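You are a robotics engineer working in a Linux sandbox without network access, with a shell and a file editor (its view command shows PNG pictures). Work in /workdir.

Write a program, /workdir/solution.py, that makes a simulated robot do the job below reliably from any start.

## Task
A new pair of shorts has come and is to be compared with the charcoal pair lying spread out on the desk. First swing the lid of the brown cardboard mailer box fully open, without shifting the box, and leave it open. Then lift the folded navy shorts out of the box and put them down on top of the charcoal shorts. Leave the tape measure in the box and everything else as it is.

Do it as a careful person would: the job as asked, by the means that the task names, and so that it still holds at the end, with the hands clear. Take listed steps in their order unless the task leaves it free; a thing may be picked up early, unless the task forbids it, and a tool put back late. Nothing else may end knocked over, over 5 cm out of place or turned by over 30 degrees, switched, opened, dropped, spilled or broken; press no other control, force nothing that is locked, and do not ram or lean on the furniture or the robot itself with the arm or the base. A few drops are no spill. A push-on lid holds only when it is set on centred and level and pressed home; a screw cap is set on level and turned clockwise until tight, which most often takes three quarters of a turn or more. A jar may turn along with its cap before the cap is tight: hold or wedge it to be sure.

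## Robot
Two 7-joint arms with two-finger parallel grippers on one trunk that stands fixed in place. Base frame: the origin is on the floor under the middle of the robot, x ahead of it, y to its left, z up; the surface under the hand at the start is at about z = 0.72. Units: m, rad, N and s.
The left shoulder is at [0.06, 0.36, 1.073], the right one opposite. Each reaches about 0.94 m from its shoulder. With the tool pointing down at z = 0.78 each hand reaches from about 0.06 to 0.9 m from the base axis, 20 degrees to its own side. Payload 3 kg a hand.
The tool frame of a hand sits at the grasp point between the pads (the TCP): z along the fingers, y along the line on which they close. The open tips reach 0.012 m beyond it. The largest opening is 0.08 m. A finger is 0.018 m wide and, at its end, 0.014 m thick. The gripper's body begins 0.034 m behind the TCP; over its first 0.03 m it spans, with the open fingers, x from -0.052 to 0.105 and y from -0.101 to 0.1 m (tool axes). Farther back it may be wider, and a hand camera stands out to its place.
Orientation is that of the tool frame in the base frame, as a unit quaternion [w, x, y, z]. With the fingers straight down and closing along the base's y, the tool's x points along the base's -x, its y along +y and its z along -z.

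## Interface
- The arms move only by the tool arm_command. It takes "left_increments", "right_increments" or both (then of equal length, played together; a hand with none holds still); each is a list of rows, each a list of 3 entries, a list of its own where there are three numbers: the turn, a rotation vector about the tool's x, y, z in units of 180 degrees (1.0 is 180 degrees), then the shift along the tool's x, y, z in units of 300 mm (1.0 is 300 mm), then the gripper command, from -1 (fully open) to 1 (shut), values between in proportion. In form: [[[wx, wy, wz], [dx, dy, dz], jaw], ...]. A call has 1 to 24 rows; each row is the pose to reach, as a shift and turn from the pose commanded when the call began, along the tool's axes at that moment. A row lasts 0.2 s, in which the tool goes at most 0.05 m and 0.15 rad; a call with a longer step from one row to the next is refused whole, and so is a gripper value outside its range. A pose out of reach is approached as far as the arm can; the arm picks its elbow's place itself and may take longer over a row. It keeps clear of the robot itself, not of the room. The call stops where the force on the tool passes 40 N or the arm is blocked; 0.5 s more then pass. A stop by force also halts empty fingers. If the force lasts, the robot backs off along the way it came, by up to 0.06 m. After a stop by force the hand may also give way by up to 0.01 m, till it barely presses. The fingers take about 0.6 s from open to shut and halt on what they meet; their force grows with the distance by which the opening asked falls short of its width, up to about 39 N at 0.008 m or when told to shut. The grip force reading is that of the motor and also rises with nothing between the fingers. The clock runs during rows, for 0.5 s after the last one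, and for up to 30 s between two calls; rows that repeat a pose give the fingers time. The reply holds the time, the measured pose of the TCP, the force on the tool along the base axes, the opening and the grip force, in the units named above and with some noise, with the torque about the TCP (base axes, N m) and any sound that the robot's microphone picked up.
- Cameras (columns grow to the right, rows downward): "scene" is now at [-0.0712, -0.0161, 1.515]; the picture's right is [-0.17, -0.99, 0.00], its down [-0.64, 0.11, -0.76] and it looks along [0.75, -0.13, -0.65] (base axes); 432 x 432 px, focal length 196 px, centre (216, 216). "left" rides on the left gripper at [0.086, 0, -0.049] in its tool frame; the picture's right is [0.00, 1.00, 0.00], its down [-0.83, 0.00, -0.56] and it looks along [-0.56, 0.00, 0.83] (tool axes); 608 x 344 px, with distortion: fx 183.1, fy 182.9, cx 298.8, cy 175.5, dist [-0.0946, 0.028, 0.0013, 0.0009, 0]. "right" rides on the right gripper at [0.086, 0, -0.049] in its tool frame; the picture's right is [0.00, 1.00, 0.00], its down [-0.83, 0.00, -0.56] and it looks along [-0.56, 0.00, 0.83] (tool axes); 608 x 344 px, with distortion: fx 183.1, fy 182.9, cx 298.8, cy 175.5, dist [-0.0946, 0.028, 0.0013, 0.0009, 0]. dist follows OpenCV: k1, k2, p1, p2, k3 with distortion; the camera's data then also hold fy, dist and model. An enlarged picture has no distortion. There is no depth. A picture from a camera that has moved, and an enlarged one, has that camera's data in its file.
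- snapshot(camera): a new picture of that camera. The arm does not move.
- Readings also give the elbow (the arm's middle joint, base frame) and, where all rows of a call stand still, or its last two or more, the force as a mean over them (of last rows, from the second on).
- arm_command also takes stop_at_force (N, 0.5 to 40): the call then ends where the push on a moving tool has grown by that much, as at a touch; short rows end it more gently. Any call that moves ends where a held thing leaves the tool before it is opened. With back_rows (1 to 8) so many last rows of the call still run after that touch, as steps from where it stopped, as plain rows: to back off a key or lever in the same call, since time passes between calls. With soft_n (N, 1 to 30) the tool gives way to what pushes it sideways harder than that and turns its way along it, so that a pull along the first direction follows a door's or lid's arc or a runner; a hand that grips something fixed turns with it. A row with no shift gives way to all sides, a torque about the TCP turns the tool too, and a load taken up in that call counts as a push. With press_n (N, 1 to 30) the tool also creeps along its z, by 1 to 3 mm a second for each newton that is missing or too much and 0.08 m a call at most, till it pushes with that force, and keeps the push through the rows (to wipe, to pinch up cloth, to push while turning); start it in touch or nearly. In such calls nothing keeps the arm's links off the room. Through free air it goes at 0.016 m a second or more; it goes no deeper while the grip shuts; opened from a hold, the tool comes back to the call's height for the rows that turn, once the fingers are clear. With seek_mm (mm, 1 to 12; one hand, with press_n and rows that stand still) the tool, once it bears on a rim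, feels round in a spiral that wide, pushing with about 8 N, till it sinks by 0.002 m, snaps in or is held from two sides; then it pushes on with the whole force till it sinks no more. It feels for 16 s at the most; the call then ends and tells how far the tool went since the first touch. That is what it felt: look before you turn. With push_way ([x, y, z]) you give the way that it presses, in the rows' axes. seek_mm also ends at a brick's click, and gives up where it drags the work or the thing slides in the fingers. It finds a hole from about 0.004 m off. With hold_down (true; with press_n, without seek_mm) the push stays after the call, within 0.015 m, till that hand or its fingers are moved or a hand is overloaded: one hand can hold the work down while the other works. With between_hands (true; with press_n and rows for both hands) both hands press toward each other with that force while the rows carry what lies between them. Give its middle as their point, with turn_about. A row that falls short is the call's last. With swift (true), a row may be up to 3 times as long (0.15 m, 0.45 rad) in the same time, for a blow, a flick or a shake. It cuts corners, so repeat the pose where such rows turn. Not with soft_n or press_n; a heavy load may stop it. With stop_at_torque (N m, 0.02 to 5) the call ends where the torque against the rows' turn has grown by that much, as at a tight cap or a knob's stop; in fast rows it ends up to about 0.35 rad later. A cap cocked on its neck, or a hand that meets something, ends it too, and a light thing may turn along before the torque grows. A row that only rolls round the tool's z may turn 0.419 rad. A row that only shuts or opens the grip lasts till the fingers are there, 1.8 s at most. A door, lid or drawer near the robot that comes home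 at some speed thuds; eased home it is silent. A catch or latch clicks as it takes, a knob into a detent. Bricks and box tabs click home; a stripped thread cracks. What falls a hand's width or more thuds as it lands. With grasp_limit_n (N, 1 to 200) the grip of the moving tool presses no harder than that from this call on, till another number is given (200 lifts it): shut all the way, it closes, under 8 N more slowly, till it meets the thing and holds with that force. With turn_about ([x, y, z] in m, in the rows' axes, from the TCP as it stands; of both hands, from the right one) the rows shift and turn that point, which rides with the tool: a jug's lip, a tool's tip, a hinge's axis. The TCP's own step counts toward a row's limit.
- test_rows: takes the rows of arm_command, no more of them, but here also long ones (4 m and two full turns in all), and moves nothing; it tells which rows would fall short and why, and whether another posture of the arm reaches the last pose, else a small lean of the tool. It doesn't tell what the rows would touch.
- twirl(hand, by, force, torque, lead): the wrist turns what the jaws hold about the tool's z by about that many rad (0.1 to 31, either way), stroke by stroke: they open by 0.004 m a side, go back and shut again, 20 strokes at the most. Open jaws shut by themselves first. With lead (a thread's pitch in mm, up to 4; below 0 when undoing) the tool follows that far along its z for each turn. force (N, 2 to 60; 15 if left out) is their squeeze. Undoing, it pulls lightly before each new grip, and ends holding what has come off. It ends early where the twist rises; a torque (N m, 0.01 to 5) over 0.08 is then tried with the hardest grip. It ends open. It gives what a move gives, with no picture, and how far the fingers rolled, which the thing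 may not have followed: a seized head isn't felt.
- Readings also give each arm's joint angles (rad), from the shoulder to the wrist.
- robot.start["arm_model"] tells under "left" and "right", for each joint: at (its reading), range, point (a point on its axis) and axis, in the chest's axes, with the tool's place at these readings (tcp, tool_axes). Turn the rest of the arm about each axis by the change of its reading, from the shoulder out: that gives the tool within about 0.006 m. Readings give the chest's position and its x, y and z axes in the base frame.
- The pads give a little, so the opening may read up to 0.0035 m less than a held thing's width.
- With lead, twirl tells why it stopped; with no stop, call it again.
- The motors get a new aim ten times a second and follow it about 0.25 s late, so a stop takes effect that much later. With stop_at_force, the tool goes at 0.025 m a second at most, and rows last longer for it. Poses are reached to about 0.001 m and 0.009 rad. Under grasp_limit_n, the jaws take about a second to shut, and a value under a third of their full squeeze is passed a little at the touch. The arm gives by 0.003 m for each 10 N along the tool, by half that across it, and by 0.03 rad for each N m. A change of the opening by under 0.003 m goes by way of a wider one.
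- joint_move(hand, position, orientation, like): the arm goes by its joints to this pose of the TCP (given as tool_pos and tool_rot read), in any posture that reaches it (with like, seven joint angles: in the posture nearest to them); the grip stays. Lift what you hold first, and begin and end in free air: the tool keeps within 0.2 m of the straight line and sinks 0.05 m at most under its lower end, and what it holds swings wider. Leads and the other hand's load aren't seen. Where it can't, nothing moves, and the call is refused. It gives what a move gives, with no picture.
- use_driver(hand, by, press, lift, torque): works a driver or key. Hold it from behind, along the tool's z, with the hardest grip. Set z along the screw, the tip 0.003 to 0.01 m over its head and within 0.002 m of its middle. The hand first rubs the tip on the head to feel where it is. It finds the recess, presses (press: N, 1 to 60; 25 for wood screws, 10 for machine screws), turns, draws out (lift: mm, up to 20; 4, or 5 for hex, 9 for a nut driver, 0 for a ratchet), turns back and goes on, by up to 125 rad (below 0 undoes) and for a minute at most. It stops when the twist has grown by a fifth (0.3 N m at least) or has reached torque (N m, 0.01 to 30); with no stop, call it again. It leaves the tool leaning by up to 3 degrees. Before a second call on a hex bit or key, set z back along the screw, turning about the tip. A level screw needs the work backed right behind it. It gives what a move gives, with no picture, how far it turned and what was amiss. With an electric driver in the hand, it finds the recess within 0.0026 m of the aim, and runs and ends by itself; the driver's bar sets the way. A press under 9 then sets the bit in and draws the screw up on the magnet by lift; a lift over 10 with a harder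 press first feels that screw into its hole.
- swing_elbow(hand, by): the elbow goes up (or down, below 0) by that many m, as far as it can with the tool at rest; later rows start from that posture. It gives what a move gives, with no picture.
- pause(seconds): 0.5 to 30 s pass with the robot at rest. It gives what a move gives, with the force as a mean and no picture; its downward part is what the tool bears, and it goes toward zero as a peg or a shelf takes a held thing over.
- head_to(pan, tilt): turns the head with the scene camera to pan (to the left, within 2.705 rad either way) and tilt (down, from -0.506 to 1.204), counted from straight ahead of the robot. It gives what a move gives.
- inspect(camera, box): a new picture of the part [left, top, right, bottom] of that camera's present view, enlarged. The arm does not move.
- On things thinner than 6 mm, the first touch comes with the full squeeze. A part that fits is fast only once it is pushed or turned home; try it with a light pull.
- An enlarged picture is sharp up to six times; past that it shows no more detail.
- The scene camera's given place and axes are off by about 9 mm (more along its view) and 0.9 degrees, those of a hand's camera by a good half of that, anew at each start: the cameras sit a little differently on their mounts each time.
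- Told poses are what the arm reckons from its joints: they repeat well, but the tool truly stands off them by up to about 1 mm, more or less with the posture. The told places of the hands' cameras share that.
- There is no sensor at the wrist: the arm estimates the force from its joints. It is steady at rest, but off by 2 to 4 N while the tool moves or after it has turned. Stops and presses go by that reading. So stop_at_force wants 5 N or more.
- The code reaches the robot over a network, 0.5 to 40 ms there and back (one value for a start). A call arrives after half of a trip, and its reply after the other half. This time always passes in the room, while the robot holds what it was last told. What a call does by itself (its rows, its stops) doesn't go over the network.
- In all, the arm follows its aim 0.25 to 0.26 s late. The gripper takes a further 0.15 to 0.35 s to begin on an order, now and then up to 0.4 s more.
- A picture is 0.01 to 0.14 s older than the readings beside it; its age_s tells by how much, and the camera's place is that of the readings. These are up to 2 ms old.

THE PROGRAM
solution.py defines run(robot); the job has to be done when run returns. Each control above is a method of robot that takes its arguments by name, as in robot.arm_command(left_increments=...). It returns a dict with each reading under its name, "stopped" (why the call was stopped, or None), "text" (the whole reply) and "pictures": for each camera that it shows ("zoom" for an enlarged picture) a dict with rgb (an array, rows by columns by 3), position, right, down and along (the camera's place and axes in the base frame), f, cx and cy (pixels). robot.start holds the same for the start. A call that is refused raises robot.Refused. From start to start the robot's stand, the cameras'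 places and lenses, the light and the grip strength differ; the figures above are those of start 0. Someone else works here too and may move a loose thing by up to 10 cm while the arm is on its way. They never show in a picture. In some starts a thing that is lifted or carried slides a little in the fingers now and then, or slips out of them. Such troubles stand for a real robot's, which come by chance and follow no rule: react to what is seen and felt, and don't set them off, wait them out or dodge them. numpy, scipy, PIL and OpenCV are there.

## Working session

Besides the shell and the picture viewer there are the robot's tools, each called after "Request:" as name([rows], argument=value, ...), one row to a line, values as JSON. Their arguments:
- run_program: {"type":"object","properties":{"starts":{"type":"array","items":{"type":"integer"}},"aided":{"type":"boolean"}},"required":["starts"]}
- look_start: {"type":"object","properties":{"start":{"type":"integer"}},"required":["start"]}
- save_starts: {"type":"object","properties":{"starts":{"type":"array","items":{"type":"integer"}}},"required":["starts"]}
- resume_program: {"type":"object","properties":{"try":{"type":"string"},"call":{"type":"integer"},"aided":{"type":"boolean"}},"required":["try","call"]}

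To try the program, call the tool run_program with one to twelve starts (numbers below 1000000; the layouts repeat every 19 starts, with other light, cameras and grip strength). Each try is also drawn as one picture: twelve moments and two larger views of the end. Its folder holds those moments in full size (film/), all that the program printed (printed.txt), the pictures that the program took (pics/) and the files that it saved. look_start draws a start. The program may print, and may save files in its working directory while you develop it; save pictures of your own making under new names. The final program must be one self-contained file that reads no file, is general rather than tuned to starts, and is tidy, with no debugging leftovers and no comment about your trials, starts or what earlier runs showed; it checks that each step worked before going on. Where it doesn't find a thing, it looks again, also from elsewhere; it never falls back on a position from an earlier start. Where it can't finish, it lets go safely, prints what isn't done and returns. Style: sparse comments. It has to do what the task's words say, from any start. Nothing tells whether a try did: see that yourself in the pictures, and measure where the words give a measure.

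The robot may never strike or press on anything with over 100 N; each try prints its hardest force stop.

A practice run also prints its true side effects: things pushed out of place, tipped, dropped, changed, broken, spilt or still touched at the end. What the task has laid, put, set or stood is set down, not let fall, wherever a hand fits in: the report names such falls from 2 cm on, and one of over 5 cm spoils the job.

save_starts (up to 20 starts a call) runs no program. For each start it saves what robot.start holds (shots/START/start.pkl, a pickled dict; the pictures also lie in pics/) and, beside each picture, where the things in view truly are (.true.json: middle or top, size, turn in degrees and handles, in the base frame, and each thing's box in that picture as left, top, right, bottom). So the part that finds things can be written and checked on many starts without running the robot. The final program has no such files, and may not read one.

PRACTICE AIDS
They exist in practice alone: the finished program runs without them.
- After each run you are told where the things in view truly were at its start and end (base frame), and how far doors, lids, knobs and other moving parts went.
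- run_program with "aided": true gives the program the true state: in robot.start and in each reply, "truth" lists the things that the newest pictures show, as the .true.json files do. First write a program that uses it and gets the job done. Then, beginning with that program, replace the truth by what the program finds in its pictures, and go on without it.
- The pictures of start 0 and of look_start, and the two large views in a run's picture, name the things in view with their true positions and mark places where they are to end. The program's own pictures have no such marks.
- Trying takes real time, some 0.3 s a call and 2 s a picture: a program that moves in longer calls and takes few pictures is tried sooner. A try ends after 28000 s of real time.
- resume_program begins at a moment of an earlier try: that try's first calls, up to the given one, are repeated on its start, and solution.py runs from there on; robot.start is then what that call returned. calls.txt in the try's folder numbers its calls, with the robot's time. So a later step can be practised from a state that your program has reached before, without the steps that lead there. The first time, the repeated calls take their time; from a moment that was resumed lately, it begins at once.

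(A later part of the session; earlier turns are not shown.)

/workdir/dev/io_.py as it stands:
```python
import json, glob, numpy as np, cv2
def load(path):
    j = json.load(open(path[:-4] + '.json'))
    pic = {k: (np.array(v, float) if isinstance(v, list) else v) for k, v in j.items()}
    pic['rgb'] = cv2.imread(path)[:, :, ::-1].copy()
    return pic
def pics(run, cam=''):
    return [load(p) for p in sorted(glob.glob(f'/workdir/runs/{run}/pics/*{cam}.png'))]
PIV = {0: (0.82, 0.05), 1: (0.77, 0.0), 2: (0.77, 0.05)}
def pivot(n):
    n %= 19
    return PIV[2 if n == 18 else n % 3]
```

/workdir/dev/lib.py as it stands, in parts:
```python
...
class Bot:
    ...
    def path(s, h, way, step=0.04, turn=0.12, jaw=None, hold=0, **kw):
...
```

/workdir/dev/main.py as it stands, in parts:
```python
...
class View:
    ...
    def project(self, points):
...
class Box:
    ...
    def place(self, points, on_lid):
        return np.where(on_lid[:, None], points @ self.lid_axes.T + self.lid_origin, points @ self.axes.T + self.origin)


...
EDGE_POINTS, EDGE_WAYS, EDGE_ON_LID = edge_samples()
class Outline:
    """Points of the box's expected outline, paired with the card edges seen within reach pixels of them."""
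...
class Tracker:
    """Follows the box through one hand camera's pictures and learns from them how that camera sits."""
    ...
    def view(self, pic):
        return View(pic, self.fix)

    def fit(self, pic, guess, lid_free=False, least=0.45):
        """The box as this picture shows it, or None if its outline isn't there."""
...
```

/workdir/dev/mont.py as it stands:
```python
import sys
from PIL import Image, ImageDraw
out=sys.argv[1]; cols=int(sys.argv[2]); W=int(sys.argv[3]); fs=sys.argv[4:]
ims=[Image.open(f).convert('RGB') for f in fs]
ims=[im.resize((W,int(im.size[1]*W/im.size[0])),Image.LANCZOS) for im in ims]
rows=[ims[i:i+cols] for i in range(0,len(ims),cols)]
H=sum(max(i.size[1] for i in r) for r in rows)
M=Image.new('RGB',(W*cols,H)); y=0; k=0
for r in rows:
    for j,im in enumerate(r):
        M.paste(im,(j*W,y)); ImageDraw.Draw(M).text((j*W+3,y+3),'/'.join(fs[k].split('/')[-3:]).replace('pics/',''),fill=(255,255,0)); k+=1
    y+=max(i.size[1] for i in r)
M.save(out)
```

Request:
run_program(starts=[19,20,21,22,23,24,25,26])

```text
start 19: the program ran to its end; ended at 81 s after 59 calls; force stops 0; side effects: none; picture: runs/018_start19/film.png
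truly, at the start (base frame, m): mailer lid middle [0.627, 0.05, 0.812], turned to -0.0 degrees (shut 0.0, open 112.0); charcoal shorts middle [0.739, -0.533, 0.723], its own corners (two of the hem, then the upper outer ends) [[0.495, -0.848, 0.722], [0.672, -0.356, 0.726], [0.975, -0.331, 0.722], [0.975, -0.729, 0.724]], the middle of its top edge [0.975, -0.53, 0.729], 100% lying open
truly, at the end (base frame, m): mailer lid middle [0.822, 0.049, 1.008], turned to 91.3 degrees (shut 0.0, open 112.0); navy shorts middle [0.653, 0.065, 0.734], its own corners (two of the hem, then the upper outer ends) [[0.543, 0.244, 0.726], [0.543, 0.234, 0.731], [0.535, 0.116, 0.738], [0.54, 0.124, 0.74]], the middle of its top edge [0.545, -0.074, 0.737], 30% lying open; charcoal shorts middle [0.739, -0.533, 0.723], its own corners (two of the hem, then the upper outer ends) [[0.495, -0.848, 0.722], [0.672, -0.356, 0.726], [0.975, -0.331, 0.722], [0.975, -0.729, 0.724]], the middle of its top edge [0.975, -0.53, 0.729], 100% lying open; mailer box middle [0.652, 0.05, 0.767], turned -90.0 degrees; tape measure middle [0.511, -0.11, 0.757], turned -90.0 degrees
truly, parts that move: mailer lid turns from 0 (shut) to 112 (open) degrees: -0 at the start, -0 to 91.3 on the way, 91.3 at the end; wide desk drawer slides from 0 (shut) to 328 (open) mm: 0 at the start, 0 to 0 on the way, 0 at the end
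DBG see 0.8228 0.0500 -0.009 lid 0 0.99
DBG see 0.8189 0.0499 -0.009 lid -0 0.97
DBG see 0.8201 0.0511 -0.004 lid 0 1.0
DBG stay 0.8203 0.0513 -0.003 0.94
DBG stay 0.8204 0.0514 -0.001 0.6
DBG see 0.8230 0.0500 -0.007 lid 92 0.77
DBG stay 0.8193 0.0522 -0.037 0.75
DBG see 0.8227 0.0494 -0.007 lid 92 0.77
DBG stay 0.8190 0.0525 -0.037 0.73
DBG see 0.8227 0.0497 -0.007 lid 92 0.76
DBG stay 0.8196 0.0523 -0.037 0.74
DBG see 0.8228 0.0495 -0.007 lid 92 0.77
DBG stay 0.8192 0.0525 -0.035 0.75
DBG see 0.8227 0.0499 -0.007 lid 92 0.79
DBG stay 0.8185 0.0517 -0.037 0.76
DBG see 0.8224 0.0498 -0.007 lid 92 0.77
DBG stay 0.8190 0.0528 -0.039 0.7
DBG see 0.8228 0.0497 -0.007 lid 92 0.77
DBG stay 0.8199 0.0521 -0.034 0.75
DBG see 0.8225 0.0516 -0.008 lid 93 0.72
DBG stay 0.8172 0.0541 -0.041 0.78
DBG see 0.8226 0.0500 -0.007 lid 92 0.77
DBG stay 0.8199 0.0521 -0.035 0.77
Not done: open the lid; lay the navy shorts on the charcoal pair; check the box at the end (the lid didn't come open).

start 20: the program ran to its end; ended at 80 s after 59 calls; force stops 0; side effects: none; picture: runs/018_start20/film.png
truly, at the start (base frame, m): mailer lid middle [0.577, 0.0, 0.812], turned to -0.0 degrees (shut 0.0, open 112.0); charcoal shorts middle [0.688, -0.583, 0.723], its own corners (two of the hem, then the upper outer ends) [[0.445, -0.898, 0.722], [0.622, -0.406, 0.726], [0.925, -0.381, 0.722], [0.925, -0.78, 0.724]], the middle of its top edge [0.924, -0.58, 0.729], 100% lying open
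truly, at the end (base frame, m): mailer lid middle [0.769, 0.0, 1.008], turned to 90.6 degrees (shut 0.0, open 112.0); navy shorts middle [0.603, 0.016, 0.734], its own corners (two of the hem, then the upper outer ends) [[0.492, 0.194, 0.726], [0.492, 0.184, 0.731], [0.484, 0.066, 0.738], [0.49, 0.074, 0.74]], the middle of its top edge [0.495, -0.124, 0.737], 30% lying open; charcoal shorts middle [0.688, -0.583, 0.723], its own corners (two of the hem, then the upper outer ends) [[0.445, -0.898, 0.722], [0.622, -0.406, 0.726], [0.925, -0.381, 0.722], [0.925, -0.78, 0.724]], the middle of its top edge [0.924, -0.58, 0.729], 100% lying open; mailer box middle [0.601, 0.0, 0.767], turned -90.0 degrees; tape measure middle [0.461, -0.16, 0.757], turned -90.0 degrees
truly, parts that move: mailer lid turns from 0 (shut) to 112 (open) degrees: -0 at the start, -0 to 90.6 on the way, 90.6 at the end
DBG see 0.7684 -0.0089 -0.004 lid 0 0.98
DBG see 0.7693 0.0012 0.000 lid 0 0.93
DBG see 0.7702 0.0004 -0.004 lid 0 1.0
DBG stay 0.7704 0.0004 -0.005 0.95
DBG stay 0.7704 0.0007 -0.003 0.64
DBG see 0.7716 -0.0005 -0.009 lid 92 0.76
DBG stay 0.7660 0.0025 -0.047 0.74
DBG see 0.7719 -0.0001 -0.009 lid 92 0.6
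DBG stay 0.7647 0.0039 -0.050 0.7
DBG see 0.7720 -0.0002 -0.009 lid 92 0.66
DBG stay 0.7659 0.0036 -0.049 0.69
DBG see 0.7717 0.0001 -0.009 lid 92 0.73
DBG stay 0.7662 0.0042 -0.049 0.73
DBG see 0.7719 0.0004 -0.008 lid 92 0.65
DBG stay 0.7643 0.0036 -0.051 0.69
DBG see 0.7720 -0.0000 -0.009 lid 92 0.66
DBG stay 0.7649 0.0033 -0.048 0.73
DBG see 0.7719 -0.0007 -0.007 lid 92 0.72
DBG stay 0.7655 0.0030 -0.049 0.7
DBG see 0.7718 -0.0005 -0.009 lid 92 0.74
DBG stay 0.7663 0.0040 -0.051 0.75
DBG see 0.7720 -0.0002 -0.008 lid 92 0.72
DBG stay 0.7655 0.0034 -0.049 0.77
Not done: open the lid; lay the navy shorts on the charcoal pair; check the box at the end (the lid didn't come open).

start 21: the program ran to its end; ended at 82 s after 59 calls; force stops 0; side effects: none; picture: runs/018_start21/film.png
truly, at the start (base frame, m): mailer lid middle [0.577, 0.05, 0.812], turned to -0.0 degrees (shut 0.0, open 112.0); charcoal shorts middle [0.689, -0.533, 0.723], its own corners (two of the hem, then the upper outer ends) [[0.445, -0.848, 0.722], [0.622, -0.356, 0.726], [0.925, -0.331, 0.722], [0.925, -0.73, 0.724]], the middle of its top edge [0.924, -0.53, 0.729], 100% lying open
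truly, at the end (base frame, m): mailer lid middle [0.77, 0.049, 1.008], turned to 90.5 degrees (shut 0.0, open 112.0); navy shorts middle [0.604, 0.065, 0.734], its own corners (two of the hem, then the upper outer ends) [[0.494, 0.244, 0.726], [0.494, 0.234, 0.731], [0.485, 0.116, 0.738], [0.491, 0.124, 0.74]], the middle of its top edge [0.496, -0.074, 0.737], 30% lying open; charcoal shorts middle [0.689, -0.533, 0.723], its own corners (two of the hem, then the upper outer ends) [[0.445, -0.848, 0.722], [0.622, -0.356, 0.726], [0.925, -0.331, 0.722], [0.925, -0.73, 0.724]], the middle of its top edge [0.924, -0.53, 0.729], 100% lying open; mailer box middle [0.602, 0.05, 0.767], turned -90.0 degrees; tape measure middle [0.461, -0.11, 0.757], turned -90.0 degrees
truly, parts that move: mailer lid turns from 0 (shut) to 112 (open) degrees: -0 at the start, -0 to 90.5 on the way, 90.5 at the end
DBG see 0.7776 0.0461 0.004 lid 0 1.0
DBG see 0.7717 0.0518 0.007 lid -0 0.9
DBG see 0.7716 0.0491 -0.004 lid 0 1.0
DBG stay 0.7710 0.0496 -0.002 0.95
DBG stay 0.7710 0.0497 -0.002 0.44
DBG see 0.7724 0.0468 -0.007 lid 92 0.76
DBG stay 0.7661 0.0456 -0.037 0.73
DBG see 0.7741 0.0469 -0.007 lid 91 0.71
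DBG stay 0.7677 0.0504 -0.051 0.72
DBG see 0.7741 0.0467 -0.007 lid 91 0.74
DBG stay 0.7681 0.0500 -0.047 0.72
DBG see 0.7738 0.0466 -0.007 lid 91 0.73
DBG stay 0.7680 0.0503 -0.051 0.66
DBG see 0.7737 0.0455 -0.008 lid 91 0.73
DBG stay 0.7709 0.0500 -0.046 0.73
DBG see 0.7739 0.0465 -0.007 lid 92 0.72
DBG stay 0.7676 0.0507 -0.053 0.75
DBG see 0.7737 0.0463 -0.007 lid 91 0.71
DBG stay 0.7678 0.0504 -0.052 0.69
DBG see 0.7736 0.0466 -0.006 lid 92 0.74
DBG stay 0.7677 0.0503 -0.049 0.7
DBG see 0.7738 0.0464 -0.006 lid 91 0.69
DBG stay 0.7680 0.0504 -0.050 0.7
Not done: open the lid; lay the navy shorts on the charcoal pair; check the box at the end (the lid didn't come open).

start 22: the program ran to its end; ended at 82 s after 59 calls; force stops 0; side effects: none; picture: runs/018_start22/film.png
truly, at the start (base frame, m): mailer lid middle [0.627, 0.05, 0.812], turned to -0.0 degrees (shut 0.0, open 112.0); charcoal shorts middle [0.739, -0.533, 0.723], its own corners (two of the hem, then the upper outer ends) [[0.495, -0.848, 0.722], [0.672, -0.356, 0.726], [0.975, -0.331, 0.722], [0.975, -0.729, 0.724]], the middle of its top edge [0.975, -0.53, 0.729], 100% lying open
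truly, at the end (base frame, m): mailer lid middle [0.823, 0.048, 1.008], turned to 90.8 degrees (shut 0.0, open 112.0); navy shorts middle [0.655, 0.065, 0.734], its own corners (two of the hem, then the upper outer ends) [[0.546, 0.244, 0.726], [0.546, 0.235, 0.731], [0.537, 0.116, 0.738], [0.543, 0.124, 0.74]], the middle of its top edge [0.547, -0.074, 0.737], 30% lying open; charcoal shorts middle [0.739, -0.533, 0.723], its own corners (two of the hem, then the upper outer ends) [[0.495, -0.848, 0.722], [0.672, -0.356, 0.726], [0.975, -0.331, 0.722], [0.975, -0.729, 0.724]], the middle of its top edge [0.975, -0.53, 0.729], 100% lying open; mailer box middle [0.654, 0.049, 0.767], turned -90.0 degrees; tape measure middle [0.512, -0.11, 0.757], turned -90.0 degrees
truly, parts that move: mailer lid turns from 0 (shut) to 112 (open) degrees: -0 at the start, -0 to 90.8 on the way, 90.8 at the end; wide desk drawer slides from 0 (shut) to 328 (open) mm: 0 at the start, 0 to 0 on the way, 0 at the end
DBG see 0.8193 0.0512 -0.002 lid 0 0.99
DBG see 0.8208 0.0498 -0.001 lid -0 0.96
DBG see 0.8212 0.0481 -0.008 lid 0 1.0
DBG stay 0.8214 0.0483 -0.007 0.97
DBG stay 0.8214 0.0484 -0.005 0.7
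DBG see 0.8255 0.0461 -0.014 lid 92 0.79
DBG stay 0.8227 0.0503 -0.044 0.68
DBG see 0.8254 0.0464 -0.015 lid 92 0.77
DBG stay 0.8224 0.0505 -0.047 0.7
DBG see 0.8256 0.0462 -0.014 lid 92 0.78
DBG stay 0.8224 0.0502 -0.045 0.71
DBG see 0.8255 0.0460 -0.014 lid 92 0.79
DBG stay 0.8228 0.0505 -0.046 0.7
DBG see 0.8256 0.0460 -0.014 lid 92 0.76
DBG stay 0.8233 0.0506 -0.045 0.7
DBG see 0.8254 0.0458 -0.014 lid 92 0.77
DBG stay 0.8226 0.0501 -0.046 0.71
DBG see 0.8251 0.0468 -0.018 lid 92 0.79
DBG stay 0.8229 0.0500 -0.045 0.68
DBG see 0.8254 0.0469 -0.016 lid 92 0.75
DBG stay 0.8211 0.0497 -0.045 0.7
DBG see 0.8250 0.0467 -0.014 lid 92 0.81
DBG stay 0.8221 0.0504 -0.045 0.72
Not done: open the lid; lay the navy shorts on the charcoal pair; check the box at the end (the lid didn't come open).

start 23: the program ran to its end; ended at 80 s after 59 calls; force stops 0; side effects: none; picture: runs/018_start23/film.png
truly, at the start (base frame, m): mailer lid middle [0.577, 0.0, 0.812], turned to -0.0 degrees (shut 0.0, open 112.0); charcoal shorts middle [0.689, -0.583, 0.723], its own corners (two of the hem, then the upper outer ends) [[0.445, -0.898, 0.722], [0.622, -0.406, 0.726], [0.925, -0.381, 0.722], [0.925, -0.779, 0.724]], the middle of its top edge [0.925, -0.58, 0.729], 100% lying open
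truly, at the end (base frame, m): mailer lid middle [0.77, -0.001, 1.008], turned to 90.7 degrees (shut 0.0, open 112.0); navy shorts middle [0.603, 0.016, 0.734], its own corners (two of the hem, then the upper outer ends) [[0.493, 0.194, 0.726], [0.493, 0.185, 0.731], [0.485, 0.066, 0.738], [0.49, 0.074, 0.74]], the middle of its top edge [0.495, -0.124, 0.737], 30% lying open; charcoal shorts middle [0.689, -0.583, 0.723], its own corners (two of the hem, then the upper outer ends) [[0.445, -0.898, 0.722], [0.622, -0.406, 0.726], [0.925, -0.381, 0.722], [0.925, -0.779, 0.724]], the middle of its top edge [0.925, -0.58, 0.729], 100% lying open; mailer box middle [0.602, 0.0, 0.767], turned -90.0 degrees; tape measure middle [0.461, -0.16, 0.757], turned -90.0 degrees
truly, parts that move: mailer lid turns from 0 (shut) to 112 (open) degrees: -0 at the start, -0 to 90.7 on the way, 90.7 at the end
DBG see 0.7693 -0.0041 -0.003 lid -0 0.97
DBG see 0.7678 -0.0034 -0.003 lid -0 0.94
DBG see 0.7690 -0.0041 -0.006 lid 0 1.0
DBG stay 0.7692 -0.0041 -0.007 0.88
DBG stay 0.7691 -0.0041 -0.006 0.52
DBG see 0.7713 -0.0047 -0.013 lid 92 0.76
DBG stay 0.7672 -0.0008 -0.047 0.74
DBG see 0.7714 -0.0039 -0.014 lid 92 0.74
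DBG stay 0.7659 -0.0012 -0.044 0.76
DBG see 0.7711 -0.0050 -0.011 lid 92 0.76
DBG stay 0.7676 -0.0020 -0.042 0.76
DBG see 0.7712 -0.0044 -0.013 lid 92 0.77
DBG stay 0.7664 0.0002 -0.046 0.77
DBG see 0.7711 -0.0049 -0.013 lid 92 0.76
DBG stay 0.7665 -0.0002 -0.049 0.77
DBG see 0.7710 -0.0048 -0.013 lid 92 0.78
DBG stay 0.7674 -0.0009 -0.044 0.73
DBG see 0.7713 -0.0048 -0.013 lid 92 0.76
DBG stay 0.7677 -0.0010 -0.045 0.74
DBG see 0.7715 -0.0048 -0.013 lid 92 0.76
DBG stay 0.7676 -0.0006 -0.046 0.81
DBG see 0.7716 -0.0051 -0.011 lid 92 0.76
DBG stay 0.7677 -0.0010 -0.046 0.75
Not done: open the lid; lay the navy shorts on the charcoal pair; check the box at the end (the lid didn't come open).

start 24: the program ran to its end; ended at 83 s after 59 calls; force stops 0; side effects: none; picture: runs/018_start24/film.png
truly, at the start (base frame, m): mailer lid middle [0.577, 0.05, 0.812], turned to -0.0 degrees (shut 0.0, open 112.0); charcoal shorts middle [0.689, -0.533, 0.723], its own corners (two of the hem, then the upper outer ends) [[0.445, -0.848, 0.722], [0.622, -0.356, 0.726], [0.925, -0.331, 0.722], [0.925, -0.729, 0.724]], the middle of its top edge [0.925, -0.53, 0.729], 100% lying open
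truly, at the end (base frame, m): mailer lid middle [0.771, 0.049, 1.008], turned to 90.9 degrees (shut 0.0, open 112.0); navy shorts middle [0.603, 0.065, 0.734], its own corners (two of the hem, then the upper outer ends) [[0.493, 0.244, 0.726], [0.493, 0.234, 0.731], [0.485, 0.116, 0.738], [0.49, 0.124, 0.74]], the middle of its top edge [0.495, -0.074, 0.737], 30% lying open; charcoal shorts middle [0.689, -0.533, 0.723], its own corners (two of the hem, then the upper outer ends) [[0.445, -0.848, 0.722], [0.622, -0.356, 0.726], [0.925, -0.331, 0.722], [0.925, -0.729, 0.724]], the middle of its top edge [0.925, -0.53, 0.729], 100% lying open; mailer box middle [0.602, 0.05, 0.767], turned -90.0 degrees; tape measure middle [0.461, -0.11, 0.757], turned -90.0 degrees
truly, parts that move: mailer lid turns from 0 (shut) to 112 (open) degrees: -0 at the start, -0 to 90.9 on the way, 90.9 at the end
DBG see 0.7728 0.0479 -0.005 lid 0 1.0
DBG see 0.7693 0.0494 -0.004 lid -0 0.91
DBG see 0.7696 0.0490 -0.005 lid 0 1.0
DBG stay 0.7698 0.0491 -0.003 0.96
DBG stay 0.7696 0.0492 -0.005 0.38
DBG see 0.7716 0.0480 -0.010 lid 92 0.74
DBG stay 0.7662 0.0489 -0.035 0.7
DBG see 0.7716 0.0463 -0.009 lid 92 0.69
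DBG stay 0.7687 0.0516 -0.039 0.72
DBG see 0.7713 0.0464 -0.009 lid 92 0.75
DBG stay 0.7679 0.0530 -0.043 0.72
DBG see 0.7715 0.0481 -0.009 lid 93 0.75
DBG stay 0.7654 0.0475 -0.030 0.71
DBG see 0.7718 0.0460 -0.009 lid 92 0.69
DBG stay 0.7683 0.0516 -0.041 0.73
DBG see 0.7717 0.0462 -0.009 lid 92 0.69
DBG stay 0.7684 0.0514 -0.040 0.74
DBG see 0.7718 0.0491 -0.009 lid 93 0.71
DBG stay 0.7642 0.0473 -0.032 0.81
DBG see 0.7715 0.0464 -0.008 lid 92 0.69
DBG stay 0.7679 0.0519 -0.041 0.7
DBG see 0.7715 0.0463 -0.008 lid 92 0.71
DBG stay 0.7675 0.0523 -0.043 0.75
Not done: open the lid; lay the navy shorts on the charcoal pair; check the box at the end (the lid didn't come open).

start 25: the program ran to its end; ended at 81 s after 59 calls; force stops 0; side effects: none; picture: runs/018_start25/film.png
truly, at the start (base frame, m): mailer lid middle [0.627, 0.05, 0.812], turned to -0.0 degrees (shut 0.0, open 112.0); charcoal shorts middle [0.739, -0.533, 0.723], its own corners (two of the hem, then the upper outer ends) [[0.495, -0.848, 0.722], [0.672, -0.356, 0.726], [0.975, -0.331, 0.722], [0.975, -0.729, 0.724]], the middle of its top edge [0.975, -0.53, 0.729], 100% lying open
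truly, at the end (base frame, m): mailer lid middle [0.821, 0.049, 1.008], turned to 90.8 degrees (shut 0.0, open 112.0); navy shorts middle [0.654, 0.066, 0.734], its own corners (two of the hem, then the upper outer ends) [[0.543, 0.244, 0.726], [0.543, 0.235, 0.731], [0.535, 0.116, 0.738], [0.541, 0.125, 0.74]], the middle of its top edge [0.545, -0.074, 0.737], 30% lying open; charcoal shorts middle [0.739, -0.533, 0.723], its own corners (two of the hem, then the upper outer ends) [[0.495, -0.848, 0.722], [0.672, -0.356, 0.726], [0.975, -0.331, 0.722], [0.975, -0.729, 0.724]], the middle of its top edge [0.975, -0.53, 0.729], 100% lying open; mailer box middle [0.652, 0.05, 0.767], turned -90.0 degrees; tape measure middle [0.511, -0.109, 0.757], turned -90.0 degrees
truly, parts that move: mailer lid turns from 0 (shut) to 112 (open) degrees: -0 at the start, -0 to 90.8 on the way, 90.8 at the end; wide desk drawer slides from 0 (shut) to 328 (open) mm: 0 at the start, 0 to 0 on the way, 0 at the end
DBG see 0.8257 0.0517 0.010 lid -0 0.98
DBG see 0.8185 0.0509 0.012 lid -0 0.95
DBG see 0.8191 0.0481 0.000 lid 0 1.0
DBG stay 0.8195 0.0480 -0.002 0.96
DBG stay 0.8195 0.0480 -0.002 0.66
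DBG see 0.8216 0.0476 -0.006 lid 92 0.81
DBG stay 0.8193 0.0487 -0.035 0.76
DBG see 0.8213 0.0471 -0.008 lid 92 0.8
DBG stay 0.8180 0.0488 -0.038 0.75
DBG see 0.8214 0.0472 -0.009 lid 92 0.81
DBG stay 0.8180 0.0490 -0.039 0.79
DBG see 0.8216 0.0472 -0.009 lid 92 0.79
DBG stay 0.8183 0.0489 -0.036 0.77
DBG see 0.8215 0.0472 -0.008 lid 92 0.79
DBG stay 0.8183 0.0489 -0.037 0.76
DBG see 0.8214 0.0470 -0.008 lid 92 0.82
DBG stay 0.8181 0.0486 -0.035 0.73
DBG see 0.8213 0.0473 -0.009 lid 92 0.8
DBG stay 0.8179 0.0487 -0.035 0.79
DBG see 0.8216 0.0471 -0.008 lid 92 0.81
DBG stay 0.8181 0.0494 -0.035 0.77
DBG see 0.8215 0.0468 -0.007 lid 92 0.81
DBG stay 0.8182 0.0496 -0.038 0.76
Not done: open the lid; lay the navy shorts on the charcoal pair; check the box at the end (the lid didn't come open).

start 26: the program ran to its end; ended at 81 s after 59 calls; force stops 0; side effects: none; picture: runs/018_start26/film.png
truly, at the start (base frame, m): mailer lid middle [0.577, 0.0, 0.812], turned to -0.0 degrees (shut 0.0, open 112.0); charcoal shorts middle [0.688, -0.583, 0.723], its own corners (two of the hem, then the upper outer ends) [[0.445, -0.898, 0.722], [0.622, -0.406, 0.726], [0.925, -0.381, 0.722], [0.925, -0.78, 0.724]], the middle of its top edge [0.924, -0.58, 0.729], 100% lying open
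truly, at the end (base frame, m): mailer lid middle [0.773, -0.001, 1.008], turned to 91.4 degrees (shut 0.0, open 112.0); navy shorts middle [0.604, 0.015, 0.734], its own corners (two of the hem, then the upper outer ends) [[0.493, 0.194, 0.726], [0.493, 0.184, 0.731], [0.485, 0.066, 0.738], [0.491, 0.074, 0.74]], the middle of its top edge [0.496, -0.124, 0.737], 30% lying open; charcoal shorts middle [0.688, -0.583, 0.723], its own corners (two of the hem, then the upper outer ends) [[0.445, -0.898, 0.722], [0.622, -0.406, 0.726], [0.925, -0.381, 0.722], [0.925, -0.78, 0.724]], the middle of its top edge [0.924, -0.58, 0.729], 100% lying open; mailer box middle [0.602, 0.0, 0.767], turned -90.0 degrees; tape measure middle [0.461, -0.16, 0.757], turned -90.0 degrees
truly, parts that move: mailer lid turns from 0 (shut) to 112 (open) degrees: -0 at the start, -0 to 91.5 on the way, 91.4 at the end
DBG see 0.7753 0.0030 0.005 lid -0 0.97
DBG see 0.7698 -0.0002 0.005 lid -0 0.97
DBG see 0.7710 -0.0014 -0.001 lid 0 0.99
DBG stay 0.7711 -0.0012 -0.003 0.9
DBG stay 0.7712 -0.0011 -0.001 0.66
DBG see 0.7736 -0.0023 -0.008 lid 92 0.83
DBG stay 0.7702 0.0003 -0.041 0.72
DBG see 0.7740 -0.0023 -0.007 lid 92 0.82
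DBG stay 0.7696 0.0006 -0.043 0.7
DBG see 0.7734 -0.0020 -0.008 lid 92 0.82
DBG stay 0.7696 0.0001 -0.038 0.7
DBG see 0.7739 -0.0025 -0.007 lid 92 0.8
DBG stay 0.7699 0.0000 -0.038 0.73
DBG see 0.7738 -0.0024 -0.007 lid 92 0.83
DBG stay 0.7697 0.0001 -0.039 0.73
DBG see 0.7736 -0.0022 -0.008 lid 92 0.8
DBG stay 0.7697 -0.0003 -0.036 0.77
DBG see 0.7737 -0.0022 -0.007 lid 92 0.82
DBG stay 0.7700 0.0007 -0.038 0.74
DBG see 0.7741 -0.0025 -0.007 lid 92 0.79
DBG stay 0.7700 -0.0002 -0.038 0.73
DBG see 0.7734 -0.0017 -0.008 lid 92 0.81
DBG stay 0.7695 0.0003 -0.039 0.7
Not done: open the lid; lay the navy shorts on the charcoal pair; check the box at the end (the lid didn't come open).
```

```bash
cd /workdir; cat > dev/t7.py <<'E'
import sys; sys.path.insert(0,'/workdir/dev')
from io_ import *; from main import *
def calib(P,box):
    T=Tracker()
    for p in P[1:6]: box=T.fit(p,box,least=0.2) or box
    return T
def overlay(p,T,box,name,S=2):
    v=T.view(p); im=cv2.resize((255*(p['rgb']/255)**0.7).astype(np.uint8),None,fx=S,fy=S)
    o=Outline(v,box,10)
    for u in v.project(box.place(EDGE_POINTS[o.index],EDGE_ON_LID[o.index])): cv2.circle(im,tuple(((u+.5)*S).astype(int)),1,(255,0,0),-1)
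    for u in o.seen: cv2.circle(im,tuple(((u+.5)*S).astype(int)),1,(0,255,0),-1)
    cv2.imwrite(name,im[:,:,::-1])
if __name__=='__main__':
    P=pics('018_start19','left'); T=calib(P,Box(*pivot(19)))
    box=Box(0.822,0.049,0,np.radians(91.3))
    overlay(P[6],T,box,'pics/o0.png'); overlay(P[7],T,box,'pics/o1.png')
E
python3 dev/t7.py; python3 dev/mont.py pics/m.png 1 1216 pics/o0.png pics/o1.png
```

```text
(no output)
```

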